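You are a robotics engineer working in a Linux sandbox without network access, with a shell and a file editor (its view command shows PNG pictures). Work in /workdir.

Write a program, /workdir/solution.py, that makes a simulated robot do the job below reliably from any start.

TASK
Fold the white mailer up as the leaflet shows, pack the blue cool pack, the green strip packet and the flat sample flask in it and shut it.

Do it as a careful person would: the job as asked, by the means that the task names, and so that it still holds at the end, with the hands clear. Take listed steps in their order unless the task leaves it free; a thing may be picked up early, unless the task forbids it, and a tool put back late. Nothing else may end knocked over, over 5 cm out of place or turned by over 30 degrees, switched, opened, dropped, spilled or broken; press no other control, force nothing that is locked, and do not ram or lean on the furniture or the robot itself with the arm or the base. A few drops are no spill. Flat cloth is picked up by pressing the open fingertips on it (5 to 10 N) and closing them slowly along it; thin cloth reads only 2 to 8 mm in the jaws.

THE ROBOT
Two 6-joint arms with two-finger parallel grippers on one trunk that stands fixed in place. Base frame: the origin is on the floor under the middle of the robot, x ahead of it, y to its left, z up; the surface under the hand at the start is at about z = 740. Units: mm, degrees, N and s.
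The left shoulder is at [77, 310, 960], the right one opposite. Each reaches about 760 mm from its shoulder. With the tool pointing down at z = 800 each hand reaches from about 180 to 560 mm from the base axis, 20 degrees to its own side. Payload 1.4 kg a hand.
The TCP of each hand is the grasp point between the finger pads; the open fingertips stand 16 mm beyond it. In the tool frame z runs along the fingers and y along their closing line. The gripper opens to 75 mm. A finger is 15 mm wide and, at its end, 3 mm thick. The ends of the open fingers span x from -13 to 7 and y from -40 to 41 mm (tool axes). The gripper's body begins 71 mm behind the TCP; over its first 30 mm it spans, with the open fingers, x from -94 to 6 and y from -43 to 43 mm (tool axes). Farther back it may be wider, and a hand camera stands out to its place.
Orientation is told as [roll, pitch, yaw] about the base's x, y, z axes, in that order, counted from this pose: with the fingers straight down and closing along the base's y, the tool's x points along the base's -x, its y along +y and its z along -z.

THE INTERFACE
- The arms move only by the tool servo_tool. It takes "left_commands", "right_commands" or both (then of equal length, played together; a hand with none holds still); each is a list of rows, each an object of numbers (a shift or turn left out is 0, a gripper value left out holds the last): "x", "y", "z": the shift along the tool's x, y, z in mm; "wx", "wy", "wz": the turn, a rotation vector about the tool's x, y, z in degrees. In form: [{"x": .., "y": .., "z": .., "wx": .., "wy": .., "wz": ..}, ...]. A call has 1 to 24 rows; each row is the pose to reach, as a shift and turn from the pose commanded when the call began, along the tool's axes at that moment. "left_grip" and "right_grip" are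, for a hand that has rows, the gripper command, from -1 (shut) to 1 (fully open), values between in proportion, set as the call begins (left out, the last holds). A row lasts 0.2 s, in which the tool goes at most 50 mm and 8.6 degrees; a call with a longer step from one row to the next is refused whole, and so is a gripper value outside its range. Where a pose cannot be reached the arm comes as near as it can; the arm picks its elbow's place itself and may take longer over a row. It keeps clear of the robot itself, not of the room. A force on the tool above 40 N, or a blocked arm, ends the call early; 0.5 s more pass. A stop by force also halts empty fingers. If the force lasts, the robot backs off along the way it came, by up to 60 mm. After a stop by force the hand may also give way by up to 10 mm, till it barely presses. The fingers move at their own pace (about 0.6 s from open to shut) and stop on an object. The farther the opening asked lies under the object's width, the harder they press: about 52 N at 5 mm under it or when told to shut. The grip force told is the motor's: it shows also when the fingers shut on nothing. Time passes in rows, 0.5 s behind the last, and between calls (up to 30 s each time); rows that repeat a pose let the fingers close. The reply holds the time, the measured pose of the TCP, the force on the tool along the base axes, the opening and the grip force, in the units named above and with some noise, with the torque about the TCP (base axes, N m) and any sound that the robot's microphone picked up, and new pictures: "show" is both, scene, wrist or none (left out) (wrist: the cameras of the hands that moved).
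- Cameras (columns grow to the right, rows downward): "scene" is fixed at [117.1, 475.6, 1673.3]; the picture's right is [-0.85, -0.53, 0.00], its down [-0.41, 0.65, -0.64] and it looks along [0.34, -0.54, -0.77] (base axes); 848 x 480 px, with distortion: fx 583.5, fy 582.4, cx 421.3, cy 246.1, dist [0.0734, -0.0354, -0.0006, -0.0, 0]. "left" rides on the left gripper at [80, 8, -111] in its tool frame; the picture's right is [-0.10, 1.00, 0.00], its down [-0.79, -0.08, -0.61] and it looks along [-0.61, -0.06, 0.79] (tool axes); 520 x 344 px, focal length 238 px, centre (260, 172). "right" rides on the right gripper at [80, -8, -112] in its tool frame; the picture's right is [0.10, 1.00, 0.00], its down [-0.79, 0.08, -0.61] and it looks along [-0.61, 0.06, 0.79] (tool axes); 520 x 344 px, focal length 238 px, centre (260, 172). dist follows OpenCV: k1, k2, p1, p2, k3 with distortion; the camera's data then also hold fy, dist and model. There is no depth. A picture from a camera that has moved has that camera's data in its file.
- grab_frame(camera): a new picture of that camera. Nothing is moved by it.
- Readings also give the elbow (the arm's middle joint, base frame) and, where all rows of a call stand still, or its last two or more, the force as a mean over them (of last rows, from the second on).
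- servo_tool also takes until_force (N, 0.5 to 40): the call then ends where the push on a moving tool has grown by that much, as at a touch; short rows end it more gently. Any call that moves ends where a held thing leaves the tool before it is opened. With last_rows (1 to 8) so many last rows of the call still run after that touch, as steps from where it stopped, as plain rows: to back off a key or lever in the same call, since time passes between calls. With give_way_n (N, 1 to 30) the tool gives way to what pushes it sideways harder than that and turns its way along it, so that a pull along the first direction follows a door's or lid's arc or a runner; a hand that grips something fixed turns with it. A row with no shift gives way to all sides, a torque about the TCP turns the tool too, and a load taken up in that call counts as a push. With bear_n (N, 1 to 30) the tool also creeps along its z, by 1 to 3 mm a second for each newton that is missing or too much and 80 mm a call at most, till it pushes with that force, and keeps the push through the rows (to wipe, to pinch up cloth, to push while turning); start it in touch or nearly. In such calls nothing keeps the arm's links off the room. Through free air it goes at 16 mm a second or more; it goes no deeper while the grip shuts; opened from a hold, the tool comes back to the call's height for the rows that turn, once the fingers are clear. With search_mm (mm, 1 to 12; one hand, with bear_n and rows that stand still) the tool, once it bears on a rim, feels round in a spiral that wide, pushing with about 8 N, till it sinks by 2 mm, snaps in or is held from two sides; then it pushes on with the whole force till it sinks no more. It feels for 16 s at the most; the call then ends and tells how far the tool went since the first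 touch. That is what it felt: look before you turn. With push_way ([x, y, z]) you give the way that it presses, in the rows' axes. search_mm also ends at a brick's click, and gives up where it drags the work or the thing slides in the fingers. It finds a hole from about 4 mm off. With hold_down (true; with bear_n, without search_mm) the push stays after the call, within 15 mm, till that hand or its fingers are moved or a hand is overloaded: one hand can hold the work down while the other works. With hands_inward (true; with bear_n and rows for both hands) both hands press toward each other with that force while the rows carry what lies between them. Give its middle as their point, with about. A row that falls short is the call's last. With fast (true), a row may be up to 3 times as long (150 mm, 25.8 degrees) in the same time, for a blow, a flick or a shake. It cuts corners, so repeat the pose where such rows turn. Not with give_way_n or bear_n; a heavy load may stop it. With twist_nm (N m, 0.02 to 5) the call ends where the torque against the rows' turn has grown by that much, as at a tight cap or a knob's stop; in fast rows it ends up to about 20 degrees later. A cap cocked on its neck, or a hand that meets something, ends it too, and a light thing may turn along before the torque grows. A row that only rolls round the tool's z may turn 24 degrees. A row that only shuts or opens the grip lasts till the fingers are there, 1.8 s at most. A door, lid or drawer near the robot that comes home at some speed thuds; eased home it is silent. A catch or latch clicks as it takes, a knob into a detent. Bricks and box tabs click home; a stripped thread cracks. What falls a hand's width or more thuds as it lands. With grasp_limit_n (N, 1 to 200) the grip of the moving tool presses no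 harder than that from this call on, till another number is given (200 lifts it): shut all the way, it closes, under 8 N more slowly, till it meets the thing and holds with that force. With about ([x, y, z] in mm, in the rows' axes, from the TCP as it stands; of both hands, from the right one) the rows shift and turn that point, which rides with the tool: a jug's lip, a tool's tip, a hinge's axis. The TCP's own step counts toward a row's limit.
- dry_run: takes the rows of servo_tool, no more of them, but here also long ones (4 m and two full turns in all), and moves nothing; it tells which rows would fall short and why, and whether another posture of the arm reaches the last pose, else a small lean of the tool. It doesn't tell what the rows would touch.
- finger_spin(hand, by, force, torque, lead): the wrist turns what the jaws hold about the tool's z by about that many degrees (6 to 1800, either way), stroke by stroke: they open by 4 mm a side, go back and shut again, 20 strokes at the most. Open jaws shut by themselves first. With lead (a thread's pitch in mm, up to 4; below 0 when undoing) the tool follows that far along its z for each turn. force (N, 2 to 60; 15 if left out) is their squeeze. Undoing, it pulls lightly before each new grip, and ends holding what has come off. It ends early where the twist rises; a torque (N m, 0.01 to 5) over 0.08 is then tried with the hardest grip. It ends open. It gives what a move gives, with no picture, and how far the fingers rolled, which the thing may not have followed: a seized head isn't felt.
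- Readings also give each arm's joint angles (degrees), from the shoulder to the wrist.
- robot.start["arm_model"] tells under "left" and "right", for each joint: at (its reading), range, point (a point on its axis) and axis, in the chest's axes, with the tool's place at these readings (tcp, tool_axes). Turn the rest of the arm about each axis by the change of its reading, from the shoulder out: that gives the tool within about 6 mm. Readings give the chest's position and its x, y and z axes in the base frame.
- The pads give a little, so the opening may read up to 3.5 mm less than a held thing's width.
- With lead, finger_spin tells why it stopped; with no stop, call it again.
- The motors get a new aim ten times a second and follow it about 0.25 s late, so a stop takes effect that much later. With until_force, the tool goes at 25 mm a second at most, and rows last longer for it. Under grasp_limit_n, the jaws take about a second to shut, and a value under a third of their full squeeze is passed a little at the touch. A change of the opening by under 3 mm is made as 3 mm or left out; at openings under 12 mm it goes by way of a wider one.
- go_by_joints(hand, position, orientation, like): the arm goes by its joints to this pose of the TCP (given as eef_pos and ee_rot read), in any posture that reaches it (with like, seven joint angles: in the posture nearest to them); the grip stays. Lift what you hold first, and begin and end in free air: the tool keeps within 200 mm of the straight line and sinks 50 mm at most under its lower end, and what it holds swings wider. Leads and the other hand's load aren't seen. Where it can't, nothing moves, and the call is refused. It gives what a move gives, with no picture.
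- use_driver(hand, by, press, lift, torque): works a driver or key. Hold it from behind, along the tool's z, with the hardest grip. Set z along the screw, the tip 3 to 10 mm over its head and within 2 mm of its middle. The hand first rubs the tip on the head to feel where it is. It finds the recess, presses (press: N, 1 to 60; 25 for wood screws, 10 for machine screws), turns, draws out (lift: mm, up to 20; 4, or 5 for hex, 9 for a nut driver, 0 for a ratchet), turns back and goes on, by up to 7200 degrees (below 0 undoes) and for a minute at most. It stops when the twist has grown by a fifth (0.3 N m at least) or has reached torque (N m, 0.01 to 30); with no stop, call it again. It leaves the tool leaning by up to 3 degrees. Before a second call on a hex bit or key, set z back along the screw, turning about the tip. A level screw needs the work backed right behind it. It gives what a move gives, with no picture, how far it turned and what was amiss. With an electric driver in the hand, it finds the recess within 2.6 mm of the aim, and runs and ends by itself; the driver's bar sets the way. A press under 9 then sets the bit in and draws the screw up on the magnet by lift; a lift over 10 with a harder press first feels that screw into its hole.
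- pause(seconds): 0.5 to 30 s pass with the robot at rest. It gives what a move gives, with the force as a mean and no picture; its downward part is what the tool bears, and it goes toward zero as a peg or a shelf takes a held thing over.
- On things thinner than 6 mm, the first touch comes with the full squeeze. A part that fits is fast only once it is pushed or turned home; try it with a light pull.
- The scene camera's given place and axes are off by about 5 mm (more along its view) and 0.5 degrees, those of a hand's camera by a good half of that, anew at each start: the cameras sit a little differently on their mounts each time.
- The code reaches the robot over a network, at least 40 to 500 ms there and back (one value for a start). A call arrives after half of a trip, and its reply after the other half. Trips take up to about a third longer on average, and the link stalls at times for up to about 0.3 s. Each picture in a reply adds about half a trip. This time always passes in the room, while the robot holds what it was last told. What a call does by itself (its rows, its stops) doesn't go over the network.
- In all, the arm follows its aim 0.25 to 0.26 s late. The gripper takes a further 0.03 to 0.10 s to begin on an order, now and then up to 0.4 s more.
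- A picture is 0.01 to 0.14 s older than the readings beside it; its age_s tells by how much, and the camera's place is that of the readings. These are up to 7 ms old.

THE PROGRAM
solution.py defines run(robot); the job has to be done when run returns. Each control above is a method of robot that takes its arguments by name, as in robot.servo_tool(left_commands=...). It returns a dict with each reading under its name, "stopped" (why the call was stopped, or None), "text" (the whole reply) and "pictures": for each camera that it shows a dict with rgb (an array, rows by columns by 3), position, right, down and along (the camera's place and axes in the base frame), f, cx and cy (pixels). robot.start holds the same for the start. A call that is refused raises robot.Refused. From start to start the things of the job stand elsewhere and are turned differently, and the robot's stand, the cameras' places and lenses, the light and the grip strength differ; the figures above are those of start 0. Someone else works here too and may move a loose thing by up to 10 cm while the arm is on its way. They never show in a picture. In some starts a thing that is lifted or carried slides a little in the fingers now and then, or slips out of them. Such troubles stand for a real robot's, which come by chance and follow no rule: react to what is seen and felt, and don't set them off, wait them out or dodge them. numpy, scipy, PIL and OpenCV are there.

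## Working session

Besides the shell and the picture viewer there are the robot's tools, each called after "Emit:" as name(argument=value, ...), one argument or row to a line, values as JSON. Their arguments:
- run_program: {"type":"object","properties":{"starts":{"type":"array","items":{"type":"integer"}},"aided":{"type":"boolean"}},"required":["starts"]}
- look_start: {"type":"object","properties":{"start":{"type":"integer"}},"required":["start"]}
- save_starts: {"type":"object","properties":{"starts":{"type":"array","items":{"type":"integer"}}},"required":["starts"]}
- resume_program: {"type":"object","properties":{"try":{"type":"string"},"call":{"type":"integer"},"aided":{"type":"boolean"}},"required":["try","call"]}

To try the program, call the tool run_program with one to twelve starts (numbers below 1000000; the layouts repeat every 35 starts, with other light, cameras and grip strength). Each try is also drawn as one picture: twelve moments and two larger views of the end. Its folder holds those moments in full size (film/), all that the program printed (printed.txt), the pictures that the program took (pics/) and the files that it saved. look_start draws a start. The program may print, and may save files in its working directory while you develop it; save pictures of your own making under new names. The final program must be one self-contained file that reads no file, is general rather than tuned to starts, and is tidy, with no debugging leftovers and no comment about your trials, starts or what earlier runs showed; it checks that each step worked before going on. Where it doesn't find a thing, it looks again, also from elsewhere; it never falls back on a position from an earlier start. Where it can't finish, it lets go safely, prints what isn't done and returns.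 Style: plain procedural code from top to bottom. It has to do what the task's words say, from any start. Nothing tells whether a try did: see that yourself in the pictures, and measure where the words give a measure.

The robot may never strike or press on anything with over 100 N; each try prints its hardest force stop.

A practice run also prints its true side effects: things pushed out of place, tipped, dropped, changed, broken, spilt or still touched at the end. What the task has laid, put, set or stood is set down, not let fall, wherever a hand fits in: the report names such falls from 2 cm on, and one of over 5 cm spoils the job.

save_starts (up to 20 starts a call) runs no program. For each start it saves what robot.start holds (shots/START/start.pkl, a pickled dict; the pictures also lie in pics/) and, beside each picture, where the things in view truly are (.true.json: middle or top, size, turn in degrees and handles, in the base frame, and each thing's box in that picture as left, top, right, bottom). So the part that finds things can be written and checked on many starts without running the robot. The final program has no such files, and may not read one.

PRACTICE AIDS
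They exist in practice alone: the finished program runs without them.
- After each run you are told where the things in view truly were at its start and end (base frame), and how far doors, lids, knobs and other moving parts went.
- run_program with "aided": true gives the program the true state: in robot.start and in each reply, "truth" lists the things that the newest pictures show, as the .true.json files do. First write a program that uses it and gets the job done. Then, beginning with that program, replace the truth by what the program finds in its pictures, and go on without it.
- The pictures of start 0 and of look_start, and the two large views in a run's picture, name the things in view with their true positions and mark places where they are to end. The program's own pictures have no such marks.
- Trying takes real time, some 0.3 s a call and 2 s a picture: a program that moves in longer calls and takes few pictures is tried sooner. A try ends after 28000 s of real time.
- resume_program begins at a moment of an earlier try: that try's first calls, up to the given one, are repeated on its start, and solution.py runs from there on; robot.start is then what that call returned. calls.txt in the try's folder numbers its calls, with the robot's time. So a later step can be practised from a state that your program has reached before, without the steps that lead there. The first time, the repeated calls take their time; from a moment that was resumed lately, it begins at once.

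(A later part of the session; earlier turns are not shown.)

Emit:
run_program(
  starts=[27,62,97,132],
  aided=true,
)

```text
start 27: the program ran to its end; ended at 42 s after 37 calls; force stops 1, the hardest at 40 N; side effects: kit box is still touched; picture: runs/019_start27/film.png
truly, at the start (base frame, mm): white mailer middle [361.0, 37.0, 741.0], turned -91.0 degrees; blue cool pack middle [421.0, 439.0, 748.0], turned 39.0 degrees; white mailer inside top [365.0, 37.0, 743.0], turned -91.0 degrees; green strip packet middle [592.0, 240.0, 748.0], turned -155.0 degrees; flat sample flask middle [461.0, -242.0, 750.0], turned 96.0 degrees; white mailer left inner wall middle [364.0, 236.0, 741.0], turned to 0.0 degrees (shut 90.0, open 0.0); white mailer right outer wall middle [359.0, -93.0, 741.0], turned to -0.0 degrees (shut 90.0, open 0.0); white mailer right front ear middle [275.0, -80.0, 741.0], turned to -0.0 degrees (shut 90.0, open 0.0); white mailer right wall top middle [359.0, -128.0, 741.0], turned to 0.0 degrees (shut 90.0, open 0.0); white mailer left wall top middle [363.0, 202.0, 741.0], turned to 0.0 degrees (shut 90.0, open 0.0); white mailer right inner wall middle [358.0, -162.0, 741.0], turned to 0.0 degrees (shut 90.0, open 0.0); white mailer left outer wall middle [363.0, 167.0, 741.0], turned to -0.0 degrees (shut 90.0, open 0.0); white mailer right back ear middle [443.0, -83.0, 741.0], turned to 0.0 degrees (shut 90.0, open 0.0); white mailer front wall middle [276.0, 38.0, 741.0], turned to 0.0 degrees (shut 90.0, open 0.0); white mailer left front ear middle [278.0, 157.0, 741.0], turned to -0.0 degrees (shut 90.0, open 0.0); white mailer left back ear middle [447.0, 155.0, 741.0], turned to 0.0 degrees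 (shut 90.0, open 0.0)
truly, at the end (base frame, mm): white mailer middle [410.0, -9.0, 741.0], turned -44.0 degrees; blue cool pack middle [421.0, 439.0, 748.0], turned 39.0 degrees; white mailer inside top [412.0, -6.0, 743.0], turned -44.0 degrees; green strip packet middle [589.0, 261.0, 748.0], turned 178.0 degrees; flat sample flask middle [491.0, -260.0, 750.0], turned 59.0 degrees; white mailer front wall middle [351.0, -70.0, 742.0], turned to 0.1 degrees (shut 90.0, open 0.0); white mailer left outer wall middle [316.0, 81.0, 742.0], turned to 0.0 degrees (shut 90.0, open 0.0); white mailer left front ear middle [266.0, 13.0, 742.0], turned to 0.0 degrees (shut 90.0, open 0.0); white mailer left lid wing middle [447.0, 190.0, 742.0], turned to -0.0 degrees (shut 90.0, open 0.0); white mailer back wall middle [469.0, 53.0, 742.0], turned to 0.0 degrees (shut 90.0, open 0.0); white mailer left wall top middle [291.0, 105.0, 742.0], turned to -0.0 degrees (shut 90.0, open 0.0); white mailer left back ear middle [382.0, 134.0, 742.0], turned to 0.0 degrees (shut 90.0, open 0.0); white mailer tuck flap middle [582.0, 171.0, 742.0], turned to 0.1 degrees (shut 90.0, open 0.0); white mailer left inner wall middle [266.0, 129.0, 742.0], turned to 0.0 degrees (shut 90.0, open 0.0); white mailer right front ear middle [437.0, -152.0, 742.0], turned to 0.0 degrees (shut 90.0, open 0.0); white mailer right outer wall middle [503.0, -99.0, 742.0], turned to 0.0 degrees (shut 90.0, open 0.0)
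truly, parts that move: white mailer left inner wall turns from 90 (shut) to 0 (open) degrees: 0 at the start, 0 to 0 on the way, 0 at the end; white mailer right outer wall turns from 90 (shut) to 0 (open) degrees: -0 at the start, -0 to -0 on the way, 0 at the end; white mailer right front ear turns from 90 (shut) to 0 (open) degrees: -0 at the start, -0 to -0 on the way, 0 at the end; white mailer right wall top turns from 90 (shut) to 0 (open) degrees: 0 at the start, -0.1 to 0.1 on the way, 0.1 at the end; white mailer left wall top turns from 90 (shut) to 0 (open) degrees: 0 at the start, 0 to 0 on the way, -0 at the end; white mailer right inner wall turns from 90 (shut) to 0 (open) degrees: 0 at the start, 0 to 0.1 on the way, 0.1 at the end; white mailer left outer wall turns from 90 (shut) to 0 (open) degrees: -0 at the start, -0 to -0 on the way, 0 at the end; white mailer right back ear turns from 90 (shut) to 0 (open) degrees: 0 at the start, 0 to 0 on the way, 0 at the end

start 62: the program ran to its end; ended at 46 s after 37 calls; force stops 0; side effects: kit box is still touched; picture: runs/019_start62/film.png
truly, at the start (base frame, mm): white mailer middle [361.0, 37.0, 741.0], turned -91.0 degrees; blue cool pack middle [421.0, 439.0, 748.0], turned 39.0 degrees; white mailer inside top [365.0, 37.0, 743.0], turned -91.0 degrees; green strip packet middle [592.0, 240.0, 748.0], turned -155.0 degrees; flat sample flask middle [461.0, -242.0, 750.0], turned 96.0 degrees; white mailer right front ear middle [275.0, -80.0, 741.0], turned to -0.0 degrees (shut 90.0, open 0.0); white mailer front wall middle [276.0, 38.0, 741.0], turned to 0.0 degrees (shut 90.0, open 0.0); white mailer right outer wall middle [359.0, -93.0, 741.0],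 turned to -0.0 degrees (shut 90.0, open 0.0); white mailer right wall top middle [359.0, -128.0, 741.0], turned to 0.0 degrees (shut 90.0, open 0.0); white mailer right inner wall middle [358.0, -162.0, 741.0], turned to 0.0 degrees (shut 90.0, open 0.0); white mailer left inner wall middle [364.0, 236.0, 741.0], turned to 0.0 degrees (shut 90.0, open 0.0); white mailer left wall top middle [363.0, 202.0, 741.0], turned to 0.0 degrees (shut 90.0, open 0.0); white mailer left outer wall middle [363.0, 167.0, 741.0], turned to -0.0 degrees (shut 90.0, open 0.0); white mailer left front ear middle [278.0, 157.0, 741.0], turned to -0.0 degrees (shut 90.0, open 0.0); white mailer right back ear middle [443.0, -83.0, 741.0], turned to 0.0 degrees (shut 90.0, open 0.0); white mailer back wall middle [447.0, 36.0, 741.0], turned to -0.0 degrees (shut 90.0, open 0.0)
truly, at the end (base frame, mm): white mailer middle [407.0, -7.0, 741.0], turned -45.0 degrees; blue cool pack middle [421.0, 439.0, 748.0], turned 39.0 degrees; white mailer inside top [410.0, -4.0, 743.0], turned -45.0 degrees; green strip packet middle [587.0, 259.0, 748.0], turned 179.0 degrees; flat sample flask middle [491.0, -258.0, 750.0], turned 59.0 degrees; white mailer front wall middle [347.0, -67.0, 742.0], turned to 0.1 degrees (shut 90.0, open 0.0); white mailer left front ear middle [264.0, 17.0, 742.0], turned to 0.0 degrees (shut 90.0, open 0.0); white mailer left lid wing middle [449.0, 191.0, 748.0], turned to -0.5 degrees (shut 90.0, open 0.0); white mailer left outer wall middle [315.0, 85.0, 742.0], turned to 0.0 degrees (shut 90.0, open 0.0); white mailer back wall middle [468.0, 54.0, 743.0], turned to 3.3 degrees (shut 90.0, open 0.0); white mailer left wall top middle [290.0, 110.0, 742.0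], turned to -0.0 degrees (shut 90.0, open 0.0); white mailer left back ear middle [382.0, 137.0, 743.0], turned to 0.0 degrees (shut 90.0, open 0.0); white mailer tuck flap middle [583.0, 170.0, 753.0], turned to -0.3 degrees (shut 90.0, open 0.0); white mailer lid middle [527.0, 113.0, 748.0], turned to 0.0 degrees (shut 90.0, open 0.0); white mailer right front ear middle [432.0, -150.0, 742.0], turned to 0.2 degrees (shut 90.0, open 0.0); white mailer left inner wall middle [266.0, 134.0, 742.0], turned to 0.0 degrees (shut 90.0, open 0.0)
truly, parts that move: white mailer right front ear turns from 90 (shut) to 0 (open) degrees: -0 at the start, -0 to 0.2 on the way, 0.2 at the end; white mailer front wall turns from 90 (shut) to 0 (open) degrees: 0 at the start, 0 to 0.1 on the way, 0.1 at the end; white mailer right outer wall turns from 90 (shut) to 0 (open) degrees: -0 at the start, -0 to -0 on the way, 0 at the end; white mailer right wall top turns from 90 (shut) to 0 (open) degrees: 0 at the start, -0.1 to 0 on the way, -0.1 at the end; white mailer right inner wall turns from 90 (shut) to 0 (open) degrees: 0 at the start, 0 to 0.1 on the way, 0.1 at the end; white mailer left inner wall turns from 90 (shut) to 0 (open) degrees: 0 at the start, 0 to 0 on the way, 0 at the end; white mailer left wall top turns from 90 (shut) to 0 (open) degrees: 0 at the start, 0 to 0 on the way, -0 at the end; white mailer left outer wall turns from 90 (shut) to 0 (open) degrees: -0 at the start, -0 to -0 on the way, 0 at the end

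start 97: the program ran to its end; ended at 42 s after 37 calls; force stops 0; side effects: kit box is still touched; picture: runs/019_start97/film.png
truly, at the start (base frame, mm): white mailer middle [361.0, 37.0, 741.0], turned -91.0 degrees; blue cool pack middle [421.0, 439.0, 748.0], turned 39.0 degrees; white mailer inside top [365.0, 37.0, 743.0], turned -91.0 degrees; green strip packet middle [592.0, 240.0, 748.0], turned -155.0 degrees; flat sample flask middle [461.0, -242.0, 750.0], turned 96.0 degrees; white mailer right front ear middle [275.0, -80.0, 741.0], turned to -0.0 degrees (shut 90.0, open 0.0); white mailer left wall top middle [363.0, 202.0, 741.0], turned to 0.0 degrees (shut 90.0, open 0.0); white mailer left inner wall middle [364.0, 236.0, 741.0], turned to 0.0 degrees (shut 90.0, open 0.0); white mailer left outer wall middle [363.0, 167.0, 741.0], turned to -0.0 degrees (shut 90.0, open 0.0); white mailer left front ear middle [278.0, 157.0, 741.0], turned to -0.0 degrees (shut 90.0, open 0.0); white mailer front wall middle [276.0, 38.0, 741.0], turned to 0.0 degrees (shut 90.0, open 0.0); white mailer right outer wall middle [359.0, -93.0, 741.0], turned to -0.0 degrees (shut 90.0, open 0.0); white mailer left back ear middle [447.0, 155.0, 741.0], turned to 0.0 degrees (shut 90.0, open 0.0); white mailer right wall top middle [359.0, -128.0, 741.0], turned to 0.0 degrees (shut 90.0, open 0.0); white mailer right inner wall middle [358.0, -162.0, 741.0], turned to 0.0 degrees (shut 90.0, open 0.0); white mailer right back ear middle [443.0, -83.0, 741.0], turned to 0.0 degrees (shut 90.0, open 0.0)
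truly, at the end (base frame, mm): white mailer middle [408.0, -7.0, 741.0], turned -45.0 degrees; blue cool pack middle [421.0, 439.0, 748.0], turned 39.0 degrees; white mailer inside top [411.0, -4.0, 743.0], turned -45.0 degrees; green strip packet middle [586.0, 260.0, 748.0], turned 178.0 degrees; flat sample flask middle [493.0, -259.0, 750.0], turned 57.0 degrees; white mailer front wall middle [348.0, -67.0, 742.0], turned to 0.0 degrees (shut 90.0, open 0.0); white mailer left front ear middle [265.0, 17.0, 742.0], turned to 0.0 degrees (shut 90.0, open 0.0); white mailer left outer wall middle [316.0, 85.0, 742.0], turned to 0.0 degrees (shut 90.0, open 0.0); white mailer left lid wing middle [450.0, 191.0, 742.0], turned to -0.0 degrees (shut 90.0, open 0.0); white mailer back wall middle [469.0, 54.0, 742.0], turned to 0.0 degrees (shut 90.0, open 0.0); white mailer left wall top middle [291.0, 109.0, 742.0], turned to -0.0 degrees (shut 90.0, open 0.0); white mailer left back ear middle [383.0, 136.0, 742.0], turned to 0.0 degrees (shut 90.0, open 0.0); white mailer tuck flap middle [584.0, 170.0, 742.0], turned to 0.0 degrees (shut 90.0, open 0.0); white mailer right front ear middle [433.0, -150.0, 742.0], turned to 0.2 degrees (shut 90.0, open 0.0); white mailer left inner wall middle [267.0, 134.0, 742.0], turned to 0.0 degrees (shut 90.0, open 0.0); white mailer right outer wall middle [500.0, -99.0, 742.0], turned to 0.0 degrees (shut 90.0, open 0.0)
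truly, parts that move: white mailer right front ear turns from 90 (shut) to 0 (open) degrees: -0 at the start, -0 to 0.2 on the way, 0.2 at the end; white mailer left wall top turns from 90 (shut) to 0 (open) degrees: 0 at the start, 0 to 0 on the way, -0 at the end; white mailer left inner wall turns from 90 (shut) to 0 (open) degrees: 0 at the start, 0 to 0 on the way, 0 at the end; white mailer left outer wall turns from 90 (shut) to 0 (open) degrees: -0 at the start, -0 to -0 on the way, 0 at the end; white mailer left front ear turns from 90 (shut) to 0 (open) degrees: -0 at the start, -0 to -0 on the way, 0 at the end; white mailer front wall turns from 90 (shut) to 0 (open) degrees: 0 at the start, 0 to 0 on the way, 0 at the end; white mailer right outer wall turns from 90 (shut) to 0 (open) degrees: -0 at the start, -0 to -0 on the way, 0 at the end; white mailer left back ear turns from 90 (shut) to 0 (open) degrees: 0 at the start, 0 to 0 on the way, 0 at the end

start 132: the program ran to its end; ended at 42 s after 37 calls; force stops 1, the hardest at 40 N; side effects: kit box is still touched; picture: runs/019_start132/film.png
truly, at the start (base frame, mm): white mailer middle [361.0, 37.0, 741.0], turned -91.0 degrees; blue cool pack middle [421.0, 439.0, 748.0], turned 39.0 degrees; white mailer inside top [365.0, 37.0, 743.0], turned -91.0 degrees; green strip packet middle [592.0, 240.0, 748.0], turned -155.0 degrees; flat sample flask middle [461.0, -242.0, 750.0], turned 96.0 degrees; white mailer right front ear middle [275.0, -80.0, 741.0], turned to -0.0 degrees (shut 90.0, open 0.0); white mailer front wall middle [276.0, 38.0, 741.0], turned to 0.0 degrees (shut 90.0, open 0.0); white mailer right outer wall middle [359.0, -93.0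, 741.0], turned to -0.0 degrees (shut 90.0, open 0.0); white mailer left inner wall middle [364.0, 236.0, 741.0], turned to 0.0 degrees (shut 90.0, open 0.0); white mailer left wall top middle [363.0, 202.0, 741.0], turned to 0.0 degrees (shut 90.0, open 0.0); white mailer right wall top middle [359.0, -128.0, 741.0], turned to 0.0 degrees (shut 90.0, open 0.0); white mailer left outer wall middle [363.0, 167.0, 741.0], turned to -0.0 degrees (shut 90.0, open 0.0); white mailer left front ear middle [278.0, 157.0, 741.0], turned to -0.0 degrees (shut 90.0, open 0.0); white mailer right inner wall middle [358.0, -162.0, 741.0], turned to 0.0 degrees (shut 90.0, open 0.0); white mailer right back ear middle [443.0, -83.0, 741.0], turned to 0.0 degrees (shut 90.0, open 0.0); white mailer left back ear middle [447.0, 155.0, 741.0], turned to 0.0 degrees (shut 90.0, open 0.0)
truly, at the end (base frame, mm): white mailer middle [416.0, -6.0, 741.0], turned -43.0 degrees; blue cool pack middle [421.0, 439.0, 748.0], turned 39.0 degrees; white mailer inside top [419.0, -3.0, 743.0], turned -43.0 degrees; green strip packet middle [588.0, 262.0, 748.0], turned 175.0 degrees; flat sample flask middle [492.0, -256.0, 750.0], turned 59.0 degrees; white mailer front wall middle [358.0, -69.0, 742.0], turned to 0.4 degrees (shut 90.0, open 0.0); white mailer left front ear middle [272.0, 13.0, 742.0], turned to 0.0 degrees (shut 90.0, open 0.0); white mailer left outer wall middle [321.0, 82.0, 742.0], turned to 0.0 degrees (shut 90.0, open 0.0); white mailer left lid wing middle [451.0, 193.0, 742.0], turned to -0.1 degrees (shut 90.0, open 0.0); white mailer back wall middle [475.0, 57.0, 742.0], turned to 0.6 degrees (shut 90.0, open 0.0); white mailer left wall top middle [296.0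, 106.0, 742.0], turned to -0.0 degrees (shut 90.0, open 0.0); white mailer left back ear middle [387.0, 136.0, 742.0], turned to 0.0 degrees (shut 90.0, open 0.0); white mailer tuck flap middle [586.0, 177.0, 742.0], turned to 0.3 degrees (shut 90.0, open 0.0); white mailer right front ear middle [446.0, -149.0, 742.0], turned to 0.0 degrees (shut 90.0, open 0.0); white mailer left inner wall middle [270.0, 130.0, 742.0], turned to 0.0 degrees (shut 90.0, open 0.0); white mailer right outer wall middle [511.0, -95.0, 742.0], turned to 0.0 degrees (shut 90.0, open 0.0)
truly, parts that move: white mailer right front ear turns from 90 (shut) to 0 (open) degrees: -0 at the start, -0 to -0 on the way, 0 at the end; white mailer front wall turns from 90 (shut) to 0 (open) degrees: 0 at the start, 0 to 0.4 on the way, 0.4 at the end; white mailer right outer wall turns from 90 (shut) to 0 (open) degrees: -0 at the start, -0 to -0 on the way, 0 at the end; white mailer left inner wall turns from 90 (shut) to 0 (open) degrees: 0 at the start, 0 to 0 on the way, 0 at the end; white mailer left wall top turns from 90 (shut) to 0 (open) degrees: 0 at the start, 0 to 0 on the way, -0 at the end; white mailer right wall top turns from 90 (shut) to 0 (open) degrees: 0 at the start, 0 to 0 on the way, -0 at the end; white mailer left outer wall turns from 90 (shut) to 0 (open) degrees: -0 at the start, -0 to -0 on the way, 0 at the end; white mailer left front ear turns from 90 (shut) to 0 (open) degrees: -0 at the start, -0 to -0 on the way, 0 at the end
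```

```bash
cd /workdir/runs; for d in 019*; do echo $d; awk '/SAVE slid/{p=1} p' $d/log.txt | cut -c1-170; done; grep FIT 019_start62/log.txt | cut -c1-130
```

```text
019_start132
[29 33s] SAVE slid real 70s box 416 -6 -43 
[29 33s] back 7 35
[30 35s] L aim[-118  216   12] tip[-117  218   15] F[0 0 1] w0 R aim[-35 -20  15] tip[-37 -19  16] F[0 0 2] w0 | box 416 -6 -43 
[31 37s] L aim[-118  216    0] tip[-121  215   -3] F[0 1 3] w0 R aim[-35 -20   3] tip[-37 -32   1] F[ 1 -2 24] w0 | box 416 -6 -43 
[32 38s] L aim[-114  203   -1] tip[-115  201   -2] F[-2  9  3] w0 | box 416 -6 -43 
[33 39s] L aim[-114  168   95] tip[-112  172   72] F[-2  1  0] w0 | box 416 -6 -43  STOP stopped in row 4 (right hand): the force on the tool passed its limit at 40 N (t
[34 40s] L aim[-114  137  123] tip[-111  119  111] F[2 1 0] w0 | box 416 -6 -43 
[35 40s] SCENE  box 416 -6 -43 
[36 42s] L aim[-130  235   70] tip[-130  239   68] F[-3 -2  0] w0 | box 416 -6 -43 
[37 42s] SCENE  box 416 -6 -43 
[37 42s] SAVE lifted1 real 96s box 416 -6 -43 
019_start27
[29 32s] SAVE slid real 68s box 410 -6 -44 
[29 32s] edge 7 22
[30 34s] L aim[-120  223   11] tip[-119  224   14] F[0 0 1] w0 R aim[-35 -20  15] tip[-38 -19  15] F[0 0 0] w0 | box 410 -6 -44 
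[31 36s] L aim[-120  223   -1] tip[-123  222   -3] F[ 0 -1  1] w0 R aim[-35 -20   3] tip[-37 -34  -1] F[ 1 -2 25] w0 | box 410 -6 -44 
[32 37s] L aim[-116  210   -1] tip[-120  209   -2] F[-2 -2  0] w0 | box 410 -7 -44  STOP stopped in row 2 (right hand): the force on the tool passed its limit at 40 N (t
[33 39s] L aim[-116  175   94] tip[-116  134   88] F[0 0 0] w0 | box 410 -9 -44 
[34 40s] L aim[-116  144  122] tip[-115  118  115] F[1 1 0] w0 | box 410 -9 -44 
[35 40s] SCENE  box 410 -9 -44 
[36 42s] L aim[-132  242   69] tip[-131  240   69] F[-2 -1  1] w0 | box 410 -9 -44 
[37 42s] SCENE  box 410 -9 -44 
[37 42s] SAVE lifted1 real 94s box 410 -9 -44 
019_start62
[29 36s] SAVE slid real 72s box 407 -7 -45 
[29 36s] pad 7 22
[30 38s] L aim[-115  207   13] tip[-113  209   16] F[1 0 0] w20 R aim[-35 -20  15] tip[-37 -21  19] F[0 0 0] w0 | box 407 -7 -45 
[31 40s] L aim[-115  207    1] tip[-117  206   -1] F[2 1 5] w20 R aim[-35 -20   3] tip[-37 -35   1] F[ 1 -3 26] w0 | box 407 -7 -45 
[32 41s] L aim[-111  194    0] tip[-112  189    0] F[-1 10  4] w21 | box 407 -7 -45 
[33 42s] L aim[-111  159   96] tip[-104  122   89] F[1 1 0] w20 | box 407 -7 -45 B=3
[34 44s] L aim[-111  128  124] tip[-107  101  116] F[3 1 0] w20 | box 407 -7 -45 B=3
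[35 44s] SCENE  box 407 -7 -45 B=3
[36 46s] L aim[-127  226   71] tip[-126  223   72] F[-2 -1 -1] w20 | box 407 -7 -45 B=3
[37 46s] SCENE  box 407 -7 -45 B=3
[37 46s] SAVE lifted1 real 98s box 407 -7 -45 B=3
019_start97
[29 32s] SAVE slid real 67s box 408 -6 -45 
[29 32s] edge 9 35
[30 35s] L aim[-120  223   11] tip[-118  225   14] F[0 0 0] w0 R aim[-35 -20  15] tip[-38 -20  17] F[0 0 0] w0 | box 408 -6 -45 
[31 37s] L aim[-120  223   -1] tip[-122  222   -3] F[0 0 3] w0 R aim[-35 -20   3] tip[-37 -32   0] F[ 1 -2 23] w0 | box 408 -6 -45 
[32 38s] L aim[-116  210   -1] tip[-115  204   -2] F[-3 11  5] w0 | box 408 -7 -45 
[33 39s] L aim[-116  175   94] tip[-117  126   86] F[1 0 0] w0 | box 408 -7 -45 
[34 40s] L aim[-116  144  122] tip[-117  114  112] F[1 2 0] w0 | box 408 -7 -45 
[35 40s] SCENE  box 408 -7 -45 
[36 42s] L aim[-132  242   69] tip[-132  241   70] F[-2 -2  0] w0 | box 408 -7 -45 
[37 42s] SCENE  box 408 -7 -45 
[37 42s] SAVE lifted1 real 92s box 408 -7 -45 
[0 0s] FIT L 213 dbox [-28.5  15.2  -0.2] err [-9.5  2.2  0.8] dtcp [-11.6   4.4   0.9] wob [ 0.  -0.   0.1  0.   0.1  0. ]
[9 10s] FIT L 154 dbox [-1.5  0.4 -0.1] err [-11.    2.6   0.7] dtcp [-0.6  1.7 -1.4] wob [-0.1  0.5 -0.7  0.5 -0.  -0.2]
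[9 10s] FIT L 120 dbox [-2.7  0.4 -0.1] err [-13.7   3.    0.6] dtcp [-1.9  2.  -0.8] wob [ 0.3  0.6 -0.8  0.4 -0.  -0.3]
[9 10s] FIT L 169 dbox [-0.8  0.5 -0.2] err [-14.5   3.5   0.4] dtcp [-0.3  1.  -0.4] wob [ 0.2  0.1 -0.9  0.4 -0.1 -0.2]
[9 10s] FIT L 156 dbox [ 0.1 -0.2 -0.1] err [-14.4   3.3   0.4] dtcp [ 0.3  0.1 -0. ] wob [ 0.3  0.4  0.1  0.  -0.3  0. ]
[18 21s] FIT R 160 dbox [6.6 5.3 1.2] err [-7.8  8.6  1.6] dtcp [-11.8  15.   -0.6] wob [-0.5  0.1 -0.1 -0.  -0.2 -0. ]
[18 21s] FIT R 151 dbox [0.7 0.5 0.2] err [-7.1  9.1  1.8] dtcp [-0.4 -0.7 -0.2] wob [-0.4 -0.5  0.2 -0.2 -0.1  0. ]
[18 21s] FIT R 178 dbox [1.  0.8 0.3] err [-6.1  9.9  2.1] dtcp [1.5 0.  0.4] wob [ 0.2 -0.8  0.6 -0.2 -0.3 -0.1]
[18 21s] FIT R 126 dbox [0.2 0.4 0.1] err [-5.8 10.2  2.1] dtcp [0.2 0.4 0. ] wob [-0.3  0.2  0.3  0.3  0.1  0.2]
[23 30s] FIT L 129 dbox [-36.4  -3.2 -17.5] err [-7.4 11.8  2.2] dtcp [-0.1  0.1  0.2] wob [0.1 0.  0.5 0.1 0.1 0.1]
[24 30s] FIT R 82 dbox [2.9 0.3 0.5] err [-4.5 12.1  2.7] dtcp [-0.4 -0.   0.3] wob [-1.   0.4  0.2  0.1 -0.   0. ]
[28 36s] FIT L 117 dbox [-15.   -0.7  -2.3] err [-7.  11.3  2.1] dtcp [-0.4  0.5  0.4] wob [ 0.1  0.   0.8 -0.6  0.1  0. ]
[29 36s] FIT R 100 dbox [2.  0.9 0.3] err [-5.  12.2  2.4] dtcp [ 0.6 -0.6 -0.1] wob [-0.2 -0.4  0.4  0.4 -0.2  0. ]
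```

```bash
cd /workdir; ls dev runs | head -80; wc -l dev/*.py
```

```text
dev:
__pycache__
blank.py
build.py
calib.py
cam.py
common.py
d1.py
d2.py
d3.py
dry.py
ex.py
fit.py
geo.py
harness.py
lib.py
main.py
mont.py
t1.py
tr.py
x1.py
x2.py
x3.py
z.png
z2.png

runs:
003_start27
004_start21
004_start27
005_start27
006_start27
007_start27
008_start27
009_start27
010_start27
011_start27
012_start27
012_start32
013_start27
014_start27
015_start27
016_start27
017_start27
018_start27
019_start132
019_start27
019_start62
019_start97
    3 dev/blank.py
    5 dev/build.py
   43 dev/calib.py
   18 dev/cam.py
   69 dev/common.py
   14 dev/d1.py
   14 dev/d2.py
   12 dev/d3.py
   45 dev/dry.py
   61 dev/ex.py
   37 dev/fit.py
   88 dev/geo.py
  103 dev/harness.py
   78 dev/lib.py
  645 dev/main.py
   15 dev/mont.py
   11 dev/t1.py
    8 dev/tr.py
   66 dev/x1.py
   39 dev/x2.py
   42 dev/x3.py
 1416 total
```

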